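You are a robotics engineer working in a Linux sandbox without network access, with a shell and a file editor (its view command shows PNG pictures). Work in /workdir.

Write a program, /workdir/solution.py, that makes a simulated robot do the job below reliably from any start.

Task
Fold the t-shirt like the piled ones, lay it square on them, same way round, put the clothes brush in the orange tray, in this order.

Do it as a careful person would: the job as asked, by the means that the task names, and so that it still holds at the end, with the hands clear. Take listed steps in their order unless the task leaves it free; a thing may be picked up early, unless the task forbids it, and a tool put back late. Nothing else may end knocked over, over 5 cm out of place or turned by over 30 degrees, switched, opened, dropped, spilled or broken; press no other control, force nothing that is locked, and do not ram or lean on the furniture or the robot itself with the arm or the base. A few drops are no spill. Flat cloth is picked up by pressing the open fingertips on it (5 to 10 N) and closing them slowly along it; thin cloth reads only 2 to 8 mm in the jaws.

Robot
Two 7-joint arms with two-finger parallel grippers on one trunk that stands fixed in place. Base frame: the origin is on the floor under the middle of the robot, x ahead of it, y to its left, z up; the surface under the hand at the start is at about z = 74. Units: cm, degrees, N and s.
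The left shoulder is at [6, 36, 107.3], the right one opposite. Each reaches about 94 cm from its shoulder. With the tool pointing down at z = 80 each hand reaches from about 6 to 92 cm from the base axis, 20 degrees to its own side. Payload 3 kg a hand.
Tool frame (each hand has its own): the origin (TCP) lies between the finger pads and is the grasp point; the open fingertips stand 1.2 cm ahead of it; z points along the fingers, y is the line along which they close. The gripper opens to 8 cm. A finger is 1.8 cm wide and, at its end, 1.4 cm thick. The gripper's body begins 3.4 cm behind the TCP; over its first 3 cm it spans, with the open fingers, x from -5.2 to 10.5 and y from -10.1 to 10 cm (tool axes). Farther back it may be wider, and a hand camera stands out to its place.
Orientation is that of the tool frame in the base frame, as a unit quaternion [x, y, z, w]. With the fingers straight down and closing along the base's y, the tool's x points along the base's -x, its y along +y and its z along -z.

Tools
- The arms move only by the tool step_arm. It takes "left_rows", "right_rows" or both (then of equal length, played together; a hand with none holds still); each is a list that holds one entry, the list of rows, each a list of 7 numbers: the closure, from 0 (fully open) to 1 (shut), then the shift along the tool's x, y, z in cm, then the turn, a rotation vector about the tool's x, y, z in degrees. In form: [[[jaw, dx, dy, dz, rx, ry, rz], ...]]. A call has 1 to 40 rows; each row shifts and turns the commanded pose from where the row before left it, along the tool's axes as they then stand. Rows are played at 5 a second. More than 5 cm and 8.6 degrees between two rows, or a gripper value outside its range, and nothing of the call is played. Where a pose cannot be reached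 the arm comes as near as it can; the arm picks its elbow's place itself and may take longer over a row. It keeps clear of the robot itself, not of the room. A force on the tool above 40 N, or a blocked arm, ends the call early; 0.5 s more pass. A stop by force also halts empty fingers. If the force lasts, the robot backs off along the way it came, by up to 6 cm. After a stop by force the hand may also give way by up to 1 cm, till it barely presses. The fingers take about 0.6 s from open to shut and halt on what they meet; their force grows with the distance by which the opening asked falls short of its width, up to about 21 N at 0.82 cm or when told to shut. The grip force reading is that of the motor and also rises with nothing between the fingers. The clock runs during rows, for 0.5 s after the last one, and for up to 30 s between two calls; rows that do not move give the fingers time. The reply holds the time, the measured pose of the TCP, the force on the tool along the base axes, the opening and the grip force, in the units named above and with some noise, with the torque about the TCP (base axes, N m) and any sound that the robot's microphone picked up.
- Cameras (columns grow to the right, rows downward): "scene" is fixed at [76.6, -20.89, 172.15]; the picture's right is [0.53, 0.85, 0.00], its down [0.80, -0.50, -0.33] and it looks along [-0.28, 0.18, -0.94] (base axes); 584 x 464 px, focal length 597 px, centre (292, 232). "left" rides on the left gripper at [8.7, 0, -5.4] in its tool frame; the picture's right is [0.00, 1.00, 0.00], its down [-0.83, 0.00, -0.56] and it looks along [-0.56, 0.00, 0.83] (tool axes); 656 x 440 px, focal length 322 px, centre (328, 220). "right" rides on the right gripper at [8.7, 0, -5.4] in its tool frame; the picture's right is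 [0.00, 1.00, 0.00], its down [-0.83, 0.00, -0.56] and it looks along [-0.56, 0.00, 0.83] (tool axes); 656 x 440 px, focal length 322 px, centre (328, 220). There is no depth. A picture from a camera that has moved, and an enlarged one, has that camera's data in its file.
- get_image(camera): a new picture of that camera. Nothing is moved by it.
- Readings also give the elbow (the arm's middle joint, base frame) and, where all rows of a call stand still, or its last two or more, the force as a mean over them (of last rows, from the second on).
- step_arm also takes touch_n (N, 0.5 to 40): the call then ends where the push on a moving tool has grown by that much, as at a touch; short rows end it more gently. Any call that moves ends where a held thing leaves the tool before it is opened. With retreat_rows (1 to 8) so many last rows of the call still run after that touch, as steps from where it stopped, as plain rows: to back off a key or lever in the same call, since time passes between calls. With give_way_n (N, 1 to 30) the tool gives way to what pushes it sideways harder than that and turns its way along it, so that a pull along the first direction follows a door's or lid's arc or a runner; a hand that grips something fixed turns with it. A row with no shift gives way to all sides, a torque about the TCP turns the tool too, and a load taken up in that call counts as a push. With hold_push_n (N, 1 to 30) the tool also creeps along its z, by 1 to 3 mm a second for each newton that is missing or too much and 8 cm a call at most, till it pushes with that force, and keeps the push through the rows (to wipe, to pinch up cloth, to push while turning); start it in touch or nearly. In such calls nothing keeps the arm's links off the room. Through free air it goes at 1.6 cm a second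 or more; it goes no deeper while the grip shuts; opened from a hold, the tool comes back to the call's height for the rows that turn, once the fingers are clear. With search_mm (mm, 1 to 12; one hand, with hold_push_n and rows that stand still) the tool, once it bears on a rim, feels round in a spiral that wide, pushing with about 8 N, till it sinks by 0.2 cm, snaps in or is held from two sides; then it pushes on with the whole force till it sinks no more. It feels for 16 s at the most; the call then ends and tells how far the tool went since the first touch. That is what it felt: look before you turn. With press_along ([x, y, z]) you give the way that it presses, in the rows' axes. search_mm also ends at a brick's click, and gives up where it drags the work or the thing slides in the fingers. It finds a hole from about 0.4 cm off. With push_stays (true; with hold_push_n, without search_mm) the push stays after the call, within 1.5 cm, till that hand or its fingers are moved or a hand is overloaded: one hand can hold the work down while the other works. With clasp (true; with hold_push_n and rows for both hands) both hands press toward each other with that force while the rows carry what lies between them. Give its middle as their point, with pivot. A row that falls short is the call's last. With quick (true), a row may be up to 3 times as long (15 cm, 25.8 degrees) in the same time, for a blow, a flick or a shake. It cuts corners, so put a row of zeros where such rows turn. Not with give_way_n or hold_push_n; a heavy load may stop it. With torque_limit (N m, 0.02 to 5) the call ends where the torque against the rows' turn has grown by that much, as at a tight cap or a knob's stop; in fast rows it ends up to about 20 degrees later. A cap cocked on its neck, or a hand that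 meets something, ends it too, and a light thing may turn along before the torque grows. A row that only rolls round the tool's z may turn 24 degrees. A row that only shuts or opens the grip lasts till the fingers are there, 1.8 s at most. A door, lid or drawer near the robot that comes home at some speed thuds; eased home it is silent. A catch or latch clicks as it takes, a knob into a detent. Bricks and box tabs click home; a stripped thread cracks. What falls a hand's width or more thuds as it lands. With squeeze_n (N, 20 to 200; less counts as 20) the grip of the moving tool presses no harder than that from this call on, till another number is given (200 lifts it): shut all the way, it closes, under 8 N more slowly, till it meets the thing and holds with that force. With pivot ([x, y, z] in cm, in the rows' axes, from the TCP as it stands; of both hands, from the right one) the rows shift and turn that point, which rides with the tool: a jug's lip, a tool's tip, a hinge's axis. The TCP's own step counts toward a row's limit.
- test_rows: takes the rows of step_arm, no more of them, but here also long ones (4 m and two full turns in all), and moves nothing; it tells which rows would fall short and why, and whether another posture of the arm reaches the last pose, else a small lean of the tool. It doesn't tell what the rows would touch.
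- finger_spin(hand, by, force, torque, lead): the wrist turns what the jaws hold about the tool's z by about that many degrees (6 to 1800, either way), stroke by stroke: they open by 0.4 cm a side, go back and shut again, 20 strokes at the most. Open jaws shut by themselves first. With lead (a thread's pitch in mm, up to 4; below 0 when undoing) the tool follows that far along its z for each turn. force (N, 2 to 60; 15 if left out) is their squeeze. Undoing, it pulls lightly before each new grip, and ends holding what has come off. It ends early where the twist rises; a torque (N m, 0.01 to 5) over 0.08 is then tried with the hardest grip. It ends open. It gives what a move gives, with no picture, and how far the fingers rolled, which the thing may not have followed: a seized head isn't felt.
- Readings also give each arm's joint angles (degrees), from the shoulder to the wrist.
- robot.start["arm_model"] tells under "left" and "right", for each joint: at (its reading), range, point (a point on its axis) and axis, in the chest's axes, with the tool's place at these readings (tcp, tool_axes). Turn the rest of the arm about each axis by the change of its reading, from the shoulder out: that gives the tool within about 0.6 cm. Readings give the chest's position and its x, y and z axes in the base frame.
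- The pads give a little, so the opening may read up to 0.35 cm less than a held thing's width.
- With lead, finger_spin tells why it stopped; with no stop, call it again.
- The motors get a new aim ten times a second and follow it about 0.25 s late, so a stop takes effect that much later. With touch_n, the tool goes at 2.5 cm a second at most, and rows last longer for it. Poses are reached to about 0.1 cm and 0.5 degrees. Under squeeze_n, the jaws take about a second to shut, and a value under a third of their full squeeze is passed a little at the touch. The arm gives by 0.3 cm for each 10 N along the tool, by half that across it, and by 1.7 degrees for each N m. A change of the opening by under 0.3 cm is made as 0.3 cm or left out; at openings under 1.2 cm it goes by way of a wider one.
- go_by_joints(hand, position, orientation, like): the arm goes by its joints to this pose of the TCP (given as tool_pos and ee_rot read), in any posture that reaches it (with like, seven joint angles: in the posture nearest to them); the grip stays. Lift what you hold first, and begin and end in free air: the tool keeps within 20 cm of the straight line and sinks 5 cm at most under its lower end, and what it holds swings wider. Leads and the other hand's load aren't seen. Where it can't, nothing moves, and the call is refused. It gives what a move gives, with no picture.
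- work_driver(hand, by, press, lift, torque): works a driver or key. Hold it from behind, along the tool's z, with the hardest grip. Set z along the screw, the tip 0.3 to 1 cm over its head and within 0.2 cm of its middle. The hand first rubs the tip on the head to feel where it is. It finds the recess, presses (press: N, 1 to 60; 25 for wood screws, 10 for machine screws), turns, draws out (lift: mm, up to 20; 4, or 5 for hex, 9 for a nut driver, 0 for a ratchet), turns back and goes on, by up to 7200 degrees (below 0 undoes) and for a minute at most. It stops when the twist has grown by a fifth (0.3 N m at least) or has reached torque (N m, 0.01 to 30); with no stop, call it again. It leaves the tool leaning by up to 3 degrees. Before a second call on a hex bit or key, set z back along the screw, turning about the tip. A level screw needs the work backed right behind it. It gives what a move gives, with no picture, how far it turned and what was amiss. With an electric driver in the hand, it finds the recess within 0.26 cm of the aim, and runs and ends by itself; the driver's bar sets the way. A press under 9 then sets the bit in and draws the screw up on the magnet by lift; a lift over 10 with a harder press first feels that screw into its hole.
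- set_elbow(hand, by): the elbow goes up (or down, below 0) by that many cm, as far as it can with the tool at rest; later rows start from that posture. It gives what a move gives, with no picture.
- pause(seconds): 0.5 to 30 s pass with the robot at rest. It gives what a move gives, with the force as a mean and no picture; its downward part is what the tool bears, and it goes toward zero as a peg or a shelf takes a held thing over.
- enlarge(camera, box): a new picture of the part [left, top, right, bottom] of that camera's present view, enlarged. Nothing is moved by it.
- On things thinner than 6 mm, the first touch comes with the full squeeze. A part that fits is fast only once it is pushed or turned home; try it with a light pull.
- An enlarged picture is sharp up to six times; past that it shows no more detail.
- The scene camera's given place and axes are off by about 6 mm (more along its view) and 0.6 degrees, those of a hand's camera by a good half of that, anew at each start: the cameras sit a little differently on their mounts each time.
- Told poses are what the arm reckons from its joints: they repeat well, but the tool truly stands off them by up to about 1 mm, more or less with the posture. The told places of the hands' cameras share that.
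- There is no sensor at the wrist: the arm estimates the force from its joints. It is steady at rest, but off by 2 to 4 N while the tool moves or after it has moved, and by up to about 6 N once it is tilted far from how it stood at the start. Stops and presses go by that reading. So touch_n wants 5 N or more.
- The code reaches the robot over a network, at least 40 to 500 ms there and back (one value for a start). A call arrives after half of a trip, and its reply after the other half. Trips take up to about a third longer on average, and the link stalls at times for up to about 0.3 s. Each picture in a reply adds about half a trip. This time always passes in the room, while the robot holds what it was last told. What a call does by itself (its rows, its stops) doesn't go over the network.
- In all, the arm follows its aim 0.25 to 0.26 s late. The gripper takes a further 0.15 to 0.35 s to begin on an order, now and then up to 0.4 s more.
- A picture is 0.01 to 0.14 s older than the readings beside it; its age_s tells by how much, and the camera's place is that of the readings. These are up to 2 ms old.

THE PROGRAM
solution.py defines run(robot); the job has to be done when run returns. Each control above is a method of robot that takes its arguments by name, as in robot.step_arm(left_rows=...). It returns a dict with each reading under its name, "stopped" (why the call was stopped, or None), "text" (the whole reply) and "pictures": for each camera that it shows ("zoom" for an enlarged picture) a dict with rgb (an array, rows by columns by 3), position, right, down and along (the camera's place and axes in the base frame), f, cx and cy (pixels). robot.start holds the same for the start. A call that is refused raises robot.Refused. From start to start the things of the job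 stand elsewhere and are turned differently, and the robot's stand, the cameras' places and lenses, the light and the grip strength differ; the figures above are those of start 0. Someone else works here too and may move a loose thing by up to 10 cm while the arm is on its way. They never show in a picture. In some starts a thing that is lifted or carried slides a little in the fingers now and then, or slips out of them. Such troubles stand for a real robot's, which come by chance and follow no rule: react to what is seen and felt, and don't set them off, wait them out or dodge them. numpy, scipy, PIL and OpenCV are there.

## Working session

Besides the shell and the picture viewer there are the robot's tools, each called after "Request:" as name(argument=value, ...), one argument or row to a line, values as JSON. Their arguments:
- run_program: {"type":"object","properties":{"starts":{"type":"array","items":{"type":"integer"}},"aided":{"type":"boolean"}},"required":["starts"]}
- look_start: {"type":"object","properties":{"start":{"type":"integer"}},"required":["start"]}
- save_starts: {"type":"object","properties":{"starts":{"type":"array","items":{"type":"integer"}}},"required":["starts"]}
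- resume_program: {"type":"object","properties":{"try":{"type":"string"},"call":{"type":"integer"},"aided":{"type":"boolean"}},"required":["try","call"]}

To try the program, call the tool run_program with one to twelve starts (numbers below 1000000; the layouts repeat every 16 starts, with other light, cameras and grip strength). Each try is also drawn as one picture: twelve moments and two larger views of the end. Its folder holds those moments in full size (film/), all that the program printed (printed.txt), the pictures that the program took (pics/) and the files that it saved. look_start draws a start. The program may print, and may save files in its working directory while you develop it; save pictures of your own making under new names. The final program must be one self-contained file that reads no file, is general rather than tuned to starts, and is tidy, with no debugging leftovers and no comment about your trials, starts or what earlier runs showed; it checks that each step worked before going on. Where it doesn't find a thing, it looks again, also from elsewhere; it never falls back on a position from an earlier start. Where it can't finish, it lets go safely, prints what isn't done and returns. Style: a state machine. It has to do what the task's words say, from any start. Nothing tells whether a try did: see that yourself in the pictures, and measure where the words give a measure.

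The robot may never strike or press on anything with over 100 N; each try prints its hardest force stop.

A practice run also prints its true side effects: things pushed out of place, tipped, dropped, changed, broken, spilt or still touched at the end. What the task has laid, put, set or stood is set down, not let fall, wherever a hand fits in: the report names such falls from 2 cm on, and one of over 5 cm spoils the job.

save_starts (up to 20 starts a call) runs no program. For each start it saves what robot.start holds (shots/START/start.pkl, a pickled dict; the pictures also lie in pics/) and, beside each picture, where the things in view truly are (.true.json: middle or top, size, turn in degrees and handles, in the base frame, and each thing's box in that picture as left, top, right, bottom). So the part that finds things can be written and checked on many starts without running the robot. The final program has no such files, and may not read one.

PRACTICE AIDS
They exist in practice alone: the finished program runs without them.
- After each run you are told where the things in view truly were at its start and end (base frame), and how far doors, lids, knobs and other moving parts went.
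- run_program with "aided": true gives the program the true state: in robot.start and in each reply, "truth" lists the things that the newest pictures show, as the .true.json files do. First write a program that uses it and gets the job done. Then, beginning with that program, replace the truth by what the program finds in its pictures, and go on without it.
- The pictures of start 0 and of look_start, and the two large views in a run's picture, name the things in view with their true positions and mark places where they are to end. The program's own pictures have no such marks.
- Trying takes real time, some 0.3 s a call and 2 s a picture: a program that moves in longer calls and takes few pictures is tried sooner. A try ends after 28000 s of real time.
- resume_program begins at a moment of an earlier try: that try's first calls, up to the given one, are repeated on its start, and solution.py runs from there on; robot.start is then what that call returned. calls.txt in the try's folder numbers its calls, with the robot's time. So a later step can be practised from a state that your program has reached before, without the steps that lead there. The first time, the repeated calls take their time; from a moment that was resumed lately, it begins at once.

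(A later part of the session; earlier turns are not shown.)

View /workdir/tmp/a.png

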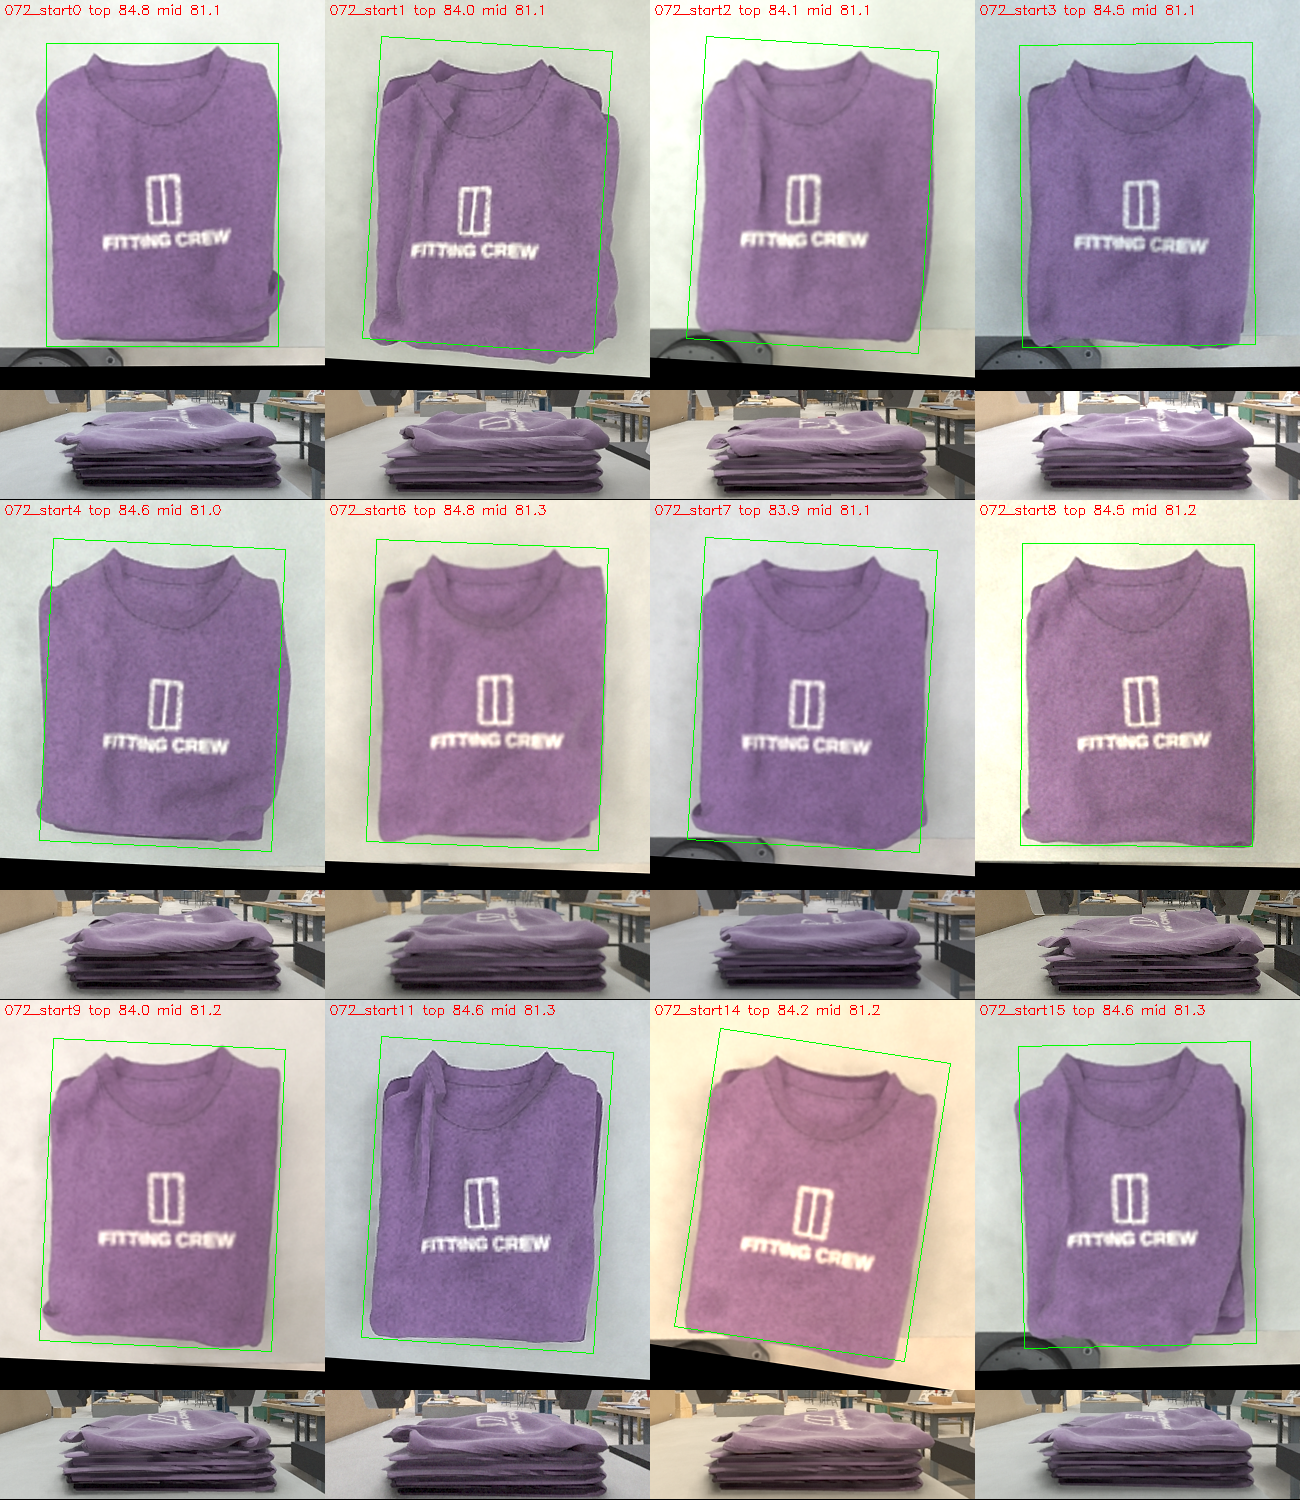

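```bash
cd /workdir; wc -l dev/main.py; cat dev/v.py; sed -n 1,330p dev/main.py
```

```text
932 dev/main.py
STOP_AT = "return_pile"
SIDE_FOLD, SKEW, SEAM_GRIP = 12.2, 1.5, (4.4, 8.0)
SWEEP = [(2.6, 23, 48.2, -30, 35, 0), (2.6, 15, 42.2, -1, 57, -8), (2.6, 12, 36.2, 0, 52, -4), (2.6, 2.1, 25.7, 0, 50, 10),
         (2.1, 8.8, 20.6, 0, 45, 20), (1.2, 16.5, 12.5, -1, 40, 30), (0.4, 23.1, 6, -2.5, 40, 40), (0.1, 25.2, 3.5, -2.5, 40, 40)]
"""Fold the t-shirt, lay it square on the pile, then put the clothes brush in the tray.

The shirt is lifted by its shoulders and laid down folded in half. Both hands then take it
along one side fold and lay it on the pile in a to-and-fro sweep that turns both sides
under. The left arm cannot reach the pile, so the pile is slid near for this and slid
back afterwards. Units are cm, degrees and N, in the base frame.
"""
import math
import re
from collections import Counter, namedtuple

import cv2
import numpy as np
from scipy.ndimage import map_coordinates
from scipy.optimize import minimize
from scipy.spatial.transform import Rotation

HANDS = ("left", "right")
SHOULDER = {"left": np.array([6.0, 36.0, 107.3]), "right": np.array([6.0, -36.0, 107.3])}
REST = {"left": np.array([46.0, 36.0, 106.0]), "right": np.array([46.0, -40.0, 106.0])}
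REST_POSTURE = [0, -18, 0, 140, 0, 58, 0]
CAMERA_MOUNT = np.array([8.7, 0.0, -5.4])
SPAN_MIN, SPAN_MAX = 27.0, 69.0
TABLE = 74.0

# Half of the flat shirt's top edge, as (depth behind the collar's points, distance from the middle).
SEAM = np.array([(2.6, 0), (2.4, 3), (2.0, 5), (1.3, 6.5), (0, 7.8), (1.7, 9), (2.3, 10),
                 (4.0, 14), (5.7, 18), (6.6, 20), (7.85, 22)])
SHIRT_LENGTH = 68.5
SHIRT_HALF_WIDTH = 24.5
# Half of a piled shirt's outline, as (distance toward the collar, distance from the middle).
PILED = np.array([(-18.2, 0), (-18.2, 5), (-17.6, 12.5), (-16.5, 13.7), (13.5, 13.8), (14.7, 13),
                  (15.3, 10), (17.1, 7), (15.9, 4), (15.7, 0)])
FOLDED_LENGTH, FOLDED_WIDTH = 36.0, 28.6
PILE_LENGTH = 37.2
PRINT_DEPTH = 22.5
PILE_TOP = TABLE + 5.9
BRUSH_SIZE = (11.0, 3.8, 3.6)
TRAY_SIZE = (18.0, 11.0, 3.5)

SHOULDER_GRIP = (9.1, 22.0)
SIDE_FOLD = 13.0
HEM_LANDING, HEM_DRAG, HEM_DEPTH = 5.4, 16.0, 5.6
SEAM_GRIP = (4.3, 8.0)
FOLD_GRIP = (2.4, 6.0)
STRETCH, SPREAD = 1.0, 4.0
SKEW = 2.0
# The sweep over the pile: shift toward its collars, distance from its right side, height over it,
# turn of the held edge, and the lean of the left and right tools.
SWEEP = [(2.4, 23, 49, -30, 35, 0), (2.4, 15, 43, -1, 57, -8), (2.4, 12, 37, 0, 52, -4), (2.4, 2.1, 26.5, 0, 50, 10),
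         (2.0, 9, 21, 0, 45, 20), (1.2, 17.3, 12.5, -1, 40, 30), (0.5, 23.9, 6, -2.5, 40, 40), (0.2, 26, 3.5, -2.5, 40, 40)]
STATION_TURN, STATION_X = -3.5, (51.5, 54.0)

FOLD, STOW = "fold the t-shirt neatly and lay it square on the pile", "put the brush in the tray"
RETURN_PILE, RETURN_TRAY = "put the pile back", "put the tray back"

Place = namedtuple("Place", "at turn")
HalfFold = namedtuple("HalfFold", "seam_end fold_end length askew")


class Trouble(Exception):
    """A step that cannot be completed."""


# ---------------------------------------------------------------- geometry

def unit(bearing):
    return np.array([math.cos(math.radians(bearing)), math.sin(math.radians(bearing)), 0.0])


def bearing_of(vector):
    return math.degrees(math.atan2(vector[1], vector[0]))


def wrap(angle, period=360.0):
    return (angle + period / 2) % period - period / 2


def level(point, z):
    return np.array([point[0], point[1], z], float)


def apart(a, b):
    return math.hypot(a[0] - b[0], a[1] - b[1])


def spot(place, ahead, left, z):
    """The point at these distances ahead of and to the left of a place, at height z."""
    return level(place.at + ahead * unit(place.turn) + left * unit(place.turn + 90), z)


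def leaning(toward, by):
    """The turn that leans the fingertips of a hanging tool toward a bearing."""
    return Rotation.from_rotvec(unit(toward - 90) * math.radians(by))


def tool(yaw, lean=0.0, toward=None):
    """A hanging tool. At yaw 0 it closes along y and has its camera on the robot's side."""
    hanging = Rotation.from_euler("yz", [180, yaw], degrees=True)
    return leaning(yaw if toward is None else toward, lean) * hanging


def arm_span(hand, point, turn):
    """How far the arm has to stretch from shoulder to wrist for this pose."""
    axis = turn.apply([0, 0, 1])
    wrist = point - 20.7 * axis - SHOULDER[hand]
    along = wrist @ axis
    return math.hypot(along, math.sqrt(max(wrist @ wrist - along ** 2, 0)) - 8.8)


def within_reach(hand, point, turn):
    """The pose, with the tool leaned just enough for the arm to take it."""
    outward = bearing_of(point - SHOULDER[hand])
    if arm_span(hand, point, turn) < SPAN_MIN:
        turns = [turn * Rotation.from_euler("y", by, degrees=True) for by in range(26)]
    else:
        turns = [leaning(outward, by) * turn for by in range(70)]
    for candidate in turns:
        if SPAN_MIN <= arm_span(hand, point, candidate) <= SPAN_MAX:
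            return point, candidate
    return point, turns[-1]


def viewpoint(hand, target, height, yaw):
    """A pose whose camera sees the target clear of the fingers, from as steeply above as can be."""
    for back in range(3, 70, 2):
        turn = tool(yaw, math.degrees(math.atan2(back, height)) - 23)
        point = target + [0, 0, height] - back * unit(yaw) - turn.apply(CAMERA_MOUNT)
        if arm_span(hand, point, turn) < SPAN_MAX - 2:
            break
    return point, turn


# ---------------------------------------------------------------- vision

def solid(mask):
    """The patches of a mask, each filled out to its convex hull."""
    mask = cv2.morphologyEx(mask.astype(np.uint8), cv2.MORPH_CLOSE, np.ones((3, 3)))
    filled = np.zeros(mask.shape, np.float32)
    for contour in cv2.findContours(mask, cv2.RETR_EXTERNAL, cv2.CHAIN_APPROX_SIMPLE)[0]:
        cv2.fillConvexPoly(filled, cv2.convexHull(contour), 1.0)
    return filled


class View:
    """One picture, with its colours measured against the bare table's."""

    def __init__(self, picture):
        self.picture = picture
        self.light = np.log(cv2.GaussianBlur(picture["rgb"].astype(np.float32), (0, 0), 0.8) + 8)
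        green = self.light[..., 1]
        red, blue = self.light[..., 0] - green, self.light[..., 2] - green
        plain = (red + blue < 0.22) & (np.abs(red - blue) < 0.45)
        if plain.any():
            plain &= green >= np.median(green[plain])
            red, blue = red - np.median(red[plain]), blue - np.median(blue[plain])
        purple = np.where(blue > 0.03, red + blue, 0)
        full = np.median(purple[purple > 0.25]) if (purple > 0.25).any() else 1.0
        self.cloth = np.clip((purple / full - 0.2) / 0.6, 0, 1)
        orange = (red > 0.36) & (blue < -0.2)
        fringe = cv2.dilate(orange.astype(np.uint8), np.ones((5, 5))) > 0
        self.orange = solid(orange)
        self.wood = solid((red > 0.02) & (blue < -0.14) & (red + blue < 0) & ~fringe)

    def sample(self, layer, points):
        """The layer's values where these points of the room appear; 0 outside the picture."""
        camera = self.picture
        rays = np.asarray(points, float) - camera["position"]
        scale = camera["f"] / np.maximum(rays @ camera["along"], 1e-3)
        column = camera["cx"] - 0.5 + scale * (rays @ camera["right"])
        row = camera["cy"] - 0.5 + scale * (rays @ camera["down"])
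        return map_coordinates(layer, [row, column], order=1)

    def footprint(self, layer, x, y, heights):
        """How surely a body of this colour stands over (x, y) at all these heights."""
        x, y = np.broadcast_arrays(x, y)
        return np.min([self.sample(layer, np.stack([x, y, np.full(x.shape, z)], -1)) for z in heights], axis=0)

    def cloth_ends(self, start, heading, limit):
        """Distance from start, which lies on cloth, to where the cloth ends in this direction."""
        steps = np.arange(0, limit, 0.1)
        bare = self.sample(self.cloth, start + steps[:, None] * unit(heading)) < 0.5
        bare = np.convolve(bare, np.ones(8), "valid") > 7.5
        return steps[np.argmax(bare)] if bare.any() else limit


def fit_outline(view, half, heights, around, within, turns):
    """The place where a mirrored outline best parts cloth from table, and how well it does (0 to 1)."""
    line = np.vstack([half[:0:-1] * [1, -1], half]) @ [1, 1j]
    run_up = np.r_[0, np.cumsum(np.abs(np.diff(line)))]
    line = np.interp(np.arange(0, run_up[-1], 0.8), run_up, line)
    inward = -1j * np.diff(line) / np.abs(np.diff(line))
    line = (line[1:] + line[:-1]) / 2

    def score(x, y, turn, gap, every=1):
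        sides = np.array([line + gap * inward, line - gap * inward])[:, ::every]
        points = np.asarray(x + 1j * y)[..., None, None] + sides * np.exp(1j * math.radians(turn))
        cloth = view.footprint(view.cloth, points.real, points.imag, heights).mean(-1)
        return cloth[..., 0] - cloth[..., 1]

    x, y = np.meshgrid(*[np.arange(c - within, c + within + 0.1) for c in around[:2]])
    coarse = np.array([score(x, y, turn, 1.3, 3) for turn in turns])
    k, i, j = np.unravel_index(coarse.argmax(), coarse.shape)
    best = np.array([x[i, j], y[i, j], turns[k]], float)
    best = minimize(lambda p: -sum(score(*p, gap) for gap in (0.15, 0.4, 0.8, 1.3)), best, method="Nelder-Mead",
                    options={"initial_simplex": best + np.vstack([np.zeros(3), np.diag([0.8, 0.8, 3.0])]),
                             "xatol": 0.02, "fatol": 0.002}).x
    return Place(level(best, 0), best[2]), float(score(*best, 1.0))


def find_collar(view, around, within):
    """The middle between the collar's points of the loose shirt, turned toward its hem."""
    place, quality = fit_outline(view, SEAM, [TABLE + 0.25], around, within, np.arange(-36, 37, 4))
    return place if quality > 0.8 else None


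def find_pile(view, around, within, top=PILE_TOP - 0.6, least=0.6):
    """The pile's middle, turned toward its collars."""
    place, quality = fit_outline(view, PILED, [TABLE + 1, top], around, within, np.arange(-36, 37, 4))
    return place if quality > least else None


def find_print(view, around):
    """The middle of the white print on the chest of a shirt that lies about here."""
    x, y = np.meshgrid(around[0] + np.arange(-18, 18, 0.2), around[1] + np.arange(-18, 18, 0.2))
    green, cloth = (view.footprint(layer, x, y, [around[2]]) for layer in (view.light[..., 1], view.cloth))
    if (cloth > 0.6).mean() < 0.2:
        return None
    shirt = cv2.morphologyEx((cloth > 0.6).astype(np.uint8), cv2.MORPH_CLOSE, np.ones((15, 15)))
    white = np.clip(green - np.median(green[cloth > 0.6]) - 0.2, 0, 0.3) * (cloth < 0.8)
    white *= cv2.erode(shirt, np.ones((7, 7)))
    middle = around
    for _ in range(6):
        weight = white * (np.hypot(x - middle[0], y - middle[1]) < 9)
        if weight.sum() < 25:
            return None
        middle = np.array([np.average(x, weights=weight), np.average(y, weights=weight), 0])
    return middle


def find_half_fold(view, around):
    """The shirt folded in half, with both ends of the line where its right side is to be turned under."""
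    mark = find_print(view, level(around + [PRINT_DEPTH, 0, 0], TABLE + 0.9))
    if mark is None:
        return None
    collar = Place(mark - [PRINT_DEPTH, 0, 0], 0.0)
    seam = np.interp(SIDE_FOLD, SEAM[:, 1], SEAM[:, 0])
    length = 29 + view.cloth_ends(spot(collar, 29, -SIDE_FOLD, TABLE + 1.2), 0, 18)
    side = 15 + view.cloth_ends(spot(collar, length - 3.5, -15, TABLE + 0.8), -90, 16)
    seam_end = spot(collar, seam, -SIDE_FOLD, 0)
    fold_end = spot(collar, length, -SIDE_FOLD - np.clip(side - SHIRT_HALF_WIDTH, -3, 3), 0)
    right, left = (view.cloth_ends(spot(collar, 8, across, TABLE + 0.4), 180, 10) for across in (-15, 15))
    return HalfFold(seam_end, fold_end, apart(seam_end, fold_end) + seam, np.clip(right - left, -1.5, 1.5))


def find_box(view, layer, heights, size, slack):
    """The place of the patch of this colour, seen whole, that best fits a length and width."""
    cell = 0.2
    y, x = np.meshgrid(np.arange(-40, 80, cell), np.arange(12, 100, cell))
    mask = (view.footprint(layer, x, y, heights) > 0.5).astype(np.uint8)
    disc = cv2.getStructuringElement(cv2.MORPH_ELLIPSE, (5, 5))
    mask = cv2.morphologyEx(mask, cv2.MORPH_OPEN, disc)
    seen = (view.footprint(np.ones_like(layer), x, y, heights) > 0.5).astype(np.uint8)
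    seen = cv2.erode(seen, disc, borderValue=0)
    best, least = None, slack
    for contour in cv2.findContours(mask, cv2.RETR_EXTERNAL, cv2.CHAIN_APPROX_NONE)[0]:
        corners = cv2.boxPoints(cv2.minAreaRect(contour))[:, ::-1] * cell + [x[0, 0], y[0, 0]]
        short, long = sorted(np.diff(corners[:3], axis=0), key=np.linalg.norm)
        misfit = max(abs(np.linalg.norm(long) - size[0]), abs(np.linalg.norm(short) - size[1]))
        if misfit < least and seen[contour[:, 0, 1], contour[:, 0, 0]].all():
            best, least = Place(level(corners.mean(0), 0), wrap(bearing_of(long), 180)), misfit
    return best


def find_brush(view, foot=TABLE):
    return find_box(view, view.wood, [foot + 2.2, foot + BRUSH_SIZE[2] - 0.2], BRUSH_SIZE, 2.6)


def find_tray(view):
    return find_box(view, view.orange, [TABLE + 1.5, TABLE + TRAY_SIZE[2]], TRAY_SIZE, 3.0)


def same_seat(before, after):
    """Whether the held brush covers the same part of two pictures from the hand that holds it."""
    middle = round(before.picture["cx"])
    first, second = (view.wood[:, middle - 90:middle + 90] > 0.5 for view in (before, after))
    return (first & second).sum() >= 0.8 * (first | second).sum()


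def find_table_edge(view, collar):
    """The x of the table's near edge: the first straight line between the collar and the robot."""
    x, y = np.meshgrid(collar.at[0] - np.arange(0.5, 10, 0.1), collar.at[1] + np.arange(-24, 25.0))
    strip = np.array([view.footprint(view.light[..., c], x, y, [TABLE]) for c in range(3)])
    step = np.abs(np.median(strip[..., 6:] - strip[..., :-6], axis=1)).sum(0)
    if step.max() < 0.06:
        return collar.at[0] - 1
    first = np.argmax(step > 0.06)
    return x[0, first + np.argmax(step[first:first + 8]) + 3]


def overhang(view, pile):
    """How far the cloth seen from above reaches past the pile's sides and ends."""
    top = PILE_TOP + 1.5
    probes = [(spot(pile, along, side * 11, top), pile.turn + side * 90, FOLDED_WIDTH / 2 - 11)
              for side in (1, -1) for along in range(-16, 17, 2)]
    probes += [(spot(pile, end * 12, across, top), pile.turn + 90 - end * 90, 6.6)
               for end in (1, -1) for across in range(-12, 13, 2)]
    return max(view.cloth_ends(start, heading, 20) - inside for start, heading, inside in probes)


# ---------------------------------------------------------------- motion

class Arms:
    """Both arms, driven through way points given as (position, orientation) in the base frame."""

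    def __init__(self, robot):
        self.robot, self.now = robot, robot.start
        self.closure = dict.fromkeys(HANDS, 0.0)

    def order(self, control, **arguments):
        """Call a control and keep fresh readings. Tells whether the call went through."""
        try:
            self.now = getattr(self.robot, control)(**arguments)
        except self.robot.Refused:
            self.now = self.robot.pause(seconds=0.5)
            return False
        return True

    def at(self, hand):
        return np.array(self.now[hand + "_tool_pos"], float)
```

```bash
cd /workdir; sed -n 330,660p dev/main.py
```

```text
        return np.array(self.now[hand + "_tool_pos"], float)

    def turn(self, hand):
        return Rotation.from_quat(self.now[hand + "_ee_rot"])

    def width(self, hand):
        return self.now[hand + "_grip_width"]

    def rows(self, ways, step):
        """Rows through the way points for each hand, and the way point that each row leads to."""
        last = {hand: (self.at(hand), self.turn(hand)) for hand in ways}
        rows, leads_to = {hand: [] for hand in ways}, []
        for index, goals in enumerate(zip(*ways.values())):
            legs = {hand: (goal[0] - last[hand][0], (last[hand][1].inv() * goal[1]).as_rotvec(degrees=True))
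                    for hand, goal in zip(ways, goals)}
            count = max(math.ceil(max(np.linalg.norm(shift) / step, np.linalg.norm(spin) / 8.4, 1))
                        for shift, spin in legs.values())
            for hand, (shift, spin) in legs.items():
                for k in range(count):
                    axes = last[hand][1] * Rotation.from_rotvec(spin * k / count, degrees=True)
                    rows[hand].append([self.closure[hand], *(axes.inv().apply(shift) / count).tolist(),
                                       *(spin / count).tolist()])
            last = dict(zip(ways, goals))
            leads_to += [index] * count
        return rows, leads_to

    def move(self, step=4.9, touch=None, **ways):
        """Go through the way points at `step` cm a row. Tells whether the last one was reached unhindered."""
        options = {"touch_n": touch} if touch else {}
        for _ in range(12):
            rows, leads_to = self.rows(ways, step)
            if self.order("step_arm", **{hand + "_rows": [r[:40]] for hand, r in rows.items()}, **options):
                if self.now["stopped"]:
                    return False
                short = re.search(r"out of reach[^\n]*?row (\d+)", self.now["text"])
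                played = int(short.group(1)) if short else 40
                if played >= len(leads_to) or short and leads_to[played - 1] == leads_to[-1]:
                    break
                going_on = leads_to[played - 1] + 1 if short else leads_to[played]
            else:
                going_on = np.argmin(sum(np.linalg.norm([point - self.at(hand) for point, _ in way], axis=1)
                                         for hand, way in ways.items()))
            ways = {hand: way[going_on:] for hand, way in ways.items()}
        return all(np.linalg.norm(self.at(hand) - way[-1][0]) < 1.5 for hand, way in ways.items())

    def must_move(self, step=4.9, **ways):
        if not self.move(step, **ways):
            raise Trouble(self.now["stopped"] or "a pose was out of reach")

    def shift(self, step=4.9, **offsets):
        """Move by a list of offsets from the present position, without turning."""
        return self.move(step, **{hand: [(self.at(hand) + offset, self.turn(hand)) for offset in way]
                                  for hand, way in offsets.items()})

    def set_opening(self, **openings):
        """The opening that the fingers take with the next move."""
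        self.closure.update({hand: 1 - opening / 8 for hand, opening in openings.items()})

    def grip(self, **openings):
        self.set_opening(**openings)
        self.order("step_arm", **{hand + "_rows": [[[self.closure[hand]] + [0] * 6]] for hand in openings})

    def lower(self, **poses):
        """Bring the fingertips down to these poses, slowly at the last."""
        self.must_move(3, **{hand: [(level(point, TABLE + 3.4), turn)] for hand, (point, turn) in poses.items()})
        self.move(0.5, **{hand: [pose] for hand, pose in poses.items()})

    def pinch(self, drifts, **options):
        """Shut the fingertips slowly along the cloth that they press on, each hand drifting by a vector."""
        goals = {hand: self.at(hand) + drift for hand, drift in drifts.items()}
        for _ in range(3):
            rows = {}
            for hand, goal in goals.items():
                shift = (self.turn(hand).inv().apply(level(goal - self.at(hand), 0)) / 8).tolist()
                first, *closing = np.linspace(self.closure[hand], 1, 9).tolist()
                rows[hand + "_rows"] = [[[first] + [0] * 6] + [[c, *shift, 0, 0, 0] for c in closing] + [[1] + [0] * 6]]
            self.order("step_arm", **rows, **options)
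            if not self.now["stopped"] or max(map(self.width, goals)) < 1:
                break
            self.set_opening(**{hand: min(self.width(hand), 8) for hand in goals})
        self.set_opening(**dict.fromkeys(goals, 0))

    def rise(self, *hands, z=TABLE + 24):
        low = {hand: [[0, 0, z - self.at(hand)[2]]] for hand in hands if self.at(hand)[2] < z - 1}
        if low:
            self.shift(**low)

    def rest(self, *hands):
        """Bring empty hands up and out of the way, open and in the arms' plain posture."""
        self.rise(*hands)
        for hand in hands:
            if not self.order("go_by_joints", hand=hand, position=REST[hand].tolist(), orientation=[0, 1, 0, 0],
                              like=REST_POSTURE):
                self.move(**{hand: [(REST[hand], tool(0))]})

    def picture(self, hand):
        return View(self.robot.get_image(camera=hand)["pictures"][hand])

    def look(self, hand, target, height=52, yaw=0):
        self.rise(hand)
        self.set_opening(**{hand: 8})
        self.move(**{hand: [viewpoint(hand, target, height, yaw)]})
        return self.picture(hand)

    def search(self, hand, what, find, target, yaw=0):
        """Look for a thing at the target, then from other places around it."""
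        for offset in ((0, 0, 0), (-9, 0, 3), (6, -12, 3), (6, 12, 3), (14, 0, 0)):
            found = find(self.look(hand, target + offset, yaw=yaw))
            if found is not None:
                return found
        raise Trouble(f"the {what} was not found")


# ---------------------------------------------------------------- the job

class Job:
    """The state machine. Each state does one step, checks it and returns the state to go on with."""

    def __init__(self, robot):
        self.arms = Arms(robot)
        self.visits, self.troubles = Counter(), Counter()
        self.undone = [FOLD, STOW]
        self.last_steps = [self.stow_brush]
        self.collar = self.landing = self.half = self.brush = self.parking = None
        self.tray = self.tray_home = self.pile = self.pile_home = None
        self.slack, self.laid = 0.0, False

    def work(self):
        state = self.survey
        while state is not None:
            self.visits[state.__name__] += 1
            try:
                if self.visits[state.__name__] > (14 if "brush" in state.__name__ else 8):
                    raise Trouble("too many attempts")
                state = state()
            except (Trouble, self.arms.robot.Refused) as trouble:
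                print(f"Trouble in {state.__name__}: {trouble}")
                self.let_go()
                self.troubles[state.__name__] += 1
                if self.troubles[state.__name__] > 1 or state in (self.fold_in_half, self.meet_hem, self.lay_on_pile):
                    state = self.wind_up()
        print("Not done: " + "; ".join(self.undone) if self.undone else "The job is done.")

    def owe(self, task, state):
        """Note something that has to be put right before the end."""
        if task not in self.undone:
            self.undone.append(task)
        if state not in self.last_steps:
            self.last_steps.append(state)

    def done(self, task):
        self.undone.remove(task)
        return self.wind_up()

    def wind_up(self):
        return self.last_steps.pop() if self.last_steps else None

    def let_go(self):
        """Set down whatever is held, open the fingers and take the hands clear."""
        arms = self.arms
        holding = [hand for hand in HANDS if arms.closure[hand] == 1]
        if holding:
            floor = PILE_TOP + 2.5 if any(self.over_pile(arms.at(hand)) for hand in holding) else TABLE + 2.4
            drop = min(arms.at(hand)[2] for hand in holding) - floor
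            if drop > 0:
                arms.move(3, touch=8, **{hand: [(arms.at(hand) - [0, 0, drop], arms.turn(hand))] for hand in holding})
            arms.grip(**{hand: min(arms.width(hand) + 3, 8) for hand in holding})
            arms.set_opening(**dict.fromkeys(holding, 8))
        arms.rest(*HANDS)

    def over_pile(self, point):
        return self.pile is not None and apart(point, self.pile.at) < 26

    # -- looking round, and making room

    def survey(self):
        arms = self.arms
        arms.rest(*HANDS)
        self.collar = self.locate_collar(np.array([35.0, -30.0, TABLE]))
        edge = find_table_edge(arms.picture("right"), self.collar)
        self.locate_tray()
        self.tray_home, (x, y, _) = self.tray, self.tray.at
        self.landing = Place(level([max(edge - 0.3, 28), min(y - 0.5, 10.5)], 0), 0.0)
        self.parking = Place(level([max(x + 4, self.landing.at[0] + 43), y + 19], 0), 90.0)
        return self.clear_brush

    def locate_collar(self, around):
        return self.arms.search("right", "t-shirt's collar", lambda view: find_collar(view, around, 22), around)

    def locate_tray(self):
        around = [56, 20] if self.tray is None else self.tray.at
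        self.tray = self.arms.search("left", "tray", find_tray, level(around, TABLE))

    def locate_brush(self):
        around = [48, 20] if self.brush is None else self.brush.at
        self.brush = self.arms.search("left", "brush", find_brush, level(around, TABLE))

    def clear_brush(self):
        """The shirt is folded where the brush lies, so the brush waits beside the tray."""
        self.locate_brush()
        if apart(self.brush.at, self.parking.at) < 4:
            return self.clear_tray
        self.carry_brush(self.parking, via=level([min(self.brush.at[0], self.tray.at[0] - 14), self.parking.at[1]], 0))
        return self.clear_brush

    def clear_tray(self):
        """The shirt folded in half needs more room than there is in front of the tray."""
        self.locate_tray()
        lacking = self.landing.at[0] + 45 - self.tray.at[0]
        if lacking < 1:
            self.arms.rest("left")
            return self.grip_shoulders
        self.owe(RETURN_TRAY, self.return_tray)
        self.slide_tray(lacking * unit(0))
        return self.clear_tray

    def return_tray(self):
        self.locate_tray()
        if apart(self.tray.at, self.tray_home.at) < 2:
            return self.done(RETURN_TRAY)
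        self.locate_brush()
        if self.over_tray(self.brush.at):
            self.carry_brush(self.parking)
        else:
            self.slide_tray(self.tray_home.at - self.tray.at)
        return self.return_tray

    def over_tray(self, point, margin=2.5):
        """Whether a brush at this point, lying along the tray, comes within the margin of it or over it."""
        reach = (np.array(TRAY_SIZE) + BRUSH_SIZE)[:2] / 2 + margin
        return all(abs((point - self.tray.at) @ unit(self.tray.turn + 90 * k)) < reach[k] for k in (0, 1))

    def slide_tray(self, vector):
        """Slide the tray by the larger part of a vector, across or along itself, with the fingertips inside it."""
        arms, yaw = self.arms, wrap(self.tray.turn + 90, 180)
        heading = yaw + 90 * round((bearing_of(vector) - yaw) / 90)
        stroke = vector @ unit(heading) + (3.2 if round(heading - yaw) % 180 else 4.2)

        def pose(gone, height):
            return within_reach("left", level(self.tray.at + gone * unit(heading), TABLE + height), tool(yaw))

        arms.set_opening(left=8)
        arms.must_move(left=[pose(0, 20), pose(0, 6)])
        if arms.move(2, touch=9, left=[pose(0, 3.1)]):
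            arms.move(1.2, left=[pose(stroke, 3.1), pose(stroke - 2, 3.3)])
        arms.rise("left")

    # -- the brush

    def carry_brush(self, goal, via=None):
        """Set the brush down at the goal. From too near for the left arm, the right one brings it part way."""
        arms, hand = self.arms, "left"
        if arm_span("left", level(self.brush.at, TABLE + 2.2), tool(0)) < SPAN_MIN:
            hand, goal, via = "right", Place(level([44, self.brush.at[1]], 0), self.brush.turn), None
            arms.rest("left")
            arms.move(left=[(REST["left"] + [0, 26, 4], tool(0))])
        if self.pick_brush(hand):
            steady = self.move_brush(hand, goal, via)
            if not steady and self.holds_brush(hand) and self.over_tray(arms.at(hand), 0):
                arms.shift(3.5, **{hand: [[0, 0, 5], level(self.parking.at - arms.at(hand), 5)]})
            if self.holds_brush(hand):
                floor = TABLE + (0.4 if self.over_tray(arms.at(hand), -3) else 0)
                arms.move(1, touch=7, **{hand: [(level(arms.at(hand), floor + 2.0), arms.turn(hand))]})
            self.brush = Place(level(arms.at(hand), 0), goal.turn)
        arms.grip(**{hand: 5.8})
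        arms.rise(hand)
        if hand == "right":
            arms.rest("right")

    def pick_brush(self, hand):
        arms = self.arms
        arms.set_opening(**{hand: 6.8})
        for _ in range(4):
            middle = bearing_of(self.brush.at - SHOULDER[hand]) + (-15 if hand == "left" else 0)
            turn = tool(middle + wrap(self.brush.turn - middle, 180))
            arms.must_move(**{hand: [within_reach(hand, level(self.brush.at, z), turn) for z in (98, TABLE + 12)]})
            seen = find_brush(arms.picture(hand))
            if seen is None and self.over_tray(self.brush.at, 0):
                break
            if seen is None:
                return False
            still = apart(seen.at, self.brush.at) < 1.5 and abs(wrap(seen.turn - self.brush.turn, 180)) < 6
            self.brush = seen
            if still:
                break
        if hand == "left" and arm_span(hand, level(self.brush.at, TABLE + 2.2), turn) < SPAN_MIN - 1:
            return False
        arms.move(**{hand: [within_reach(hand, level(self.brush.at, TABLE + 7), turn)]})
        down = arms.move(2, touch=9, **{hand: [within_reach(hand, level(self.brush.at, TABLE + 2.2), turn)]})
        if down or self.over_tray(self.brush.at, 0):
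            arms.grip(**{hand: 0})
        return self.holds_brush(hand)

    def holds_brush(self, hand):
        return abs(self.arms.width(hand) - BRUSH_SIZE[1]) < 0.6

    def move_brush(self, hand, goal, via):
        """Lift the brush and carry it low to above the goal. Tells whether it stayed as it was gripped."""
        arms, start = self.arms, self.arms.at(hand)
        yaw = bearing_of(arms.turn(hand).apply([-1, 0, 0]))
        spin = wrap(goal.turn - yaw, 180)
        corners = np.array([start, *([] if via is None else [via]), goal.at])[:, :2] @ [1, 1j]
        run_up = np.r_[0, np.cumsum(np.abs(np.diff(corners)))]
        shares = np.linspace(0, 1, 2 + int(run_up[-1] / 3.4))
        points = [np.array([p.real, p.imag, 0]) for p in np.interp(shares * run_up[-1], run_up, corners)]
        near = [self.over_tray(point, 4.5 if share < 0.5 else 1.5) for point, share in zip(points, shares)]
        lifts = [4.8 if any(near[max(k - 1, 0):k + 2]) else 1.5 for k in range(len(points))]
        way = [within_reach(hand, level(point, start[2] + lift), tool(yaw + spin * min(2 * share, 1)))
               for point, lift, share in zip(points, lifts, shares)]
        gripped = arms.picture(hand)
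        for leg in (way[:1], way[1:]):
            if not (arms.move(3.5, **{hand: leg}) and self.holds_brush(hand) and same_seat(gripped, arms.picture(hand))):
                return False
        return True

    def stow_brush(self):
        self.locate_tray()
        self.locate_brush()
        self.carry_brush(self.tray)
        return self.check_brush

    def check_brush(self):
        view = self.arms.look("left", level(self.tray.at, TABLE), height=36)
        tray, brush = find_tray(view), find_brush(view, TABLE + 0.4)
        if tray is None or brush is None:
            return self.stow_brush
        if apart(tray.at, self.tray_home.at) > 4 and self.visits["return_tray"] < 6:
            self.last_steps.append(self.stow_brush)
            self.owe(RETURN_TRAY, self.return_tray)
            return self.wind_up()
        ends = [spot(brush, end * BRUSH_SIZE[0] / 2, 0, 0) - tray.at for end in (1, -1)]
```

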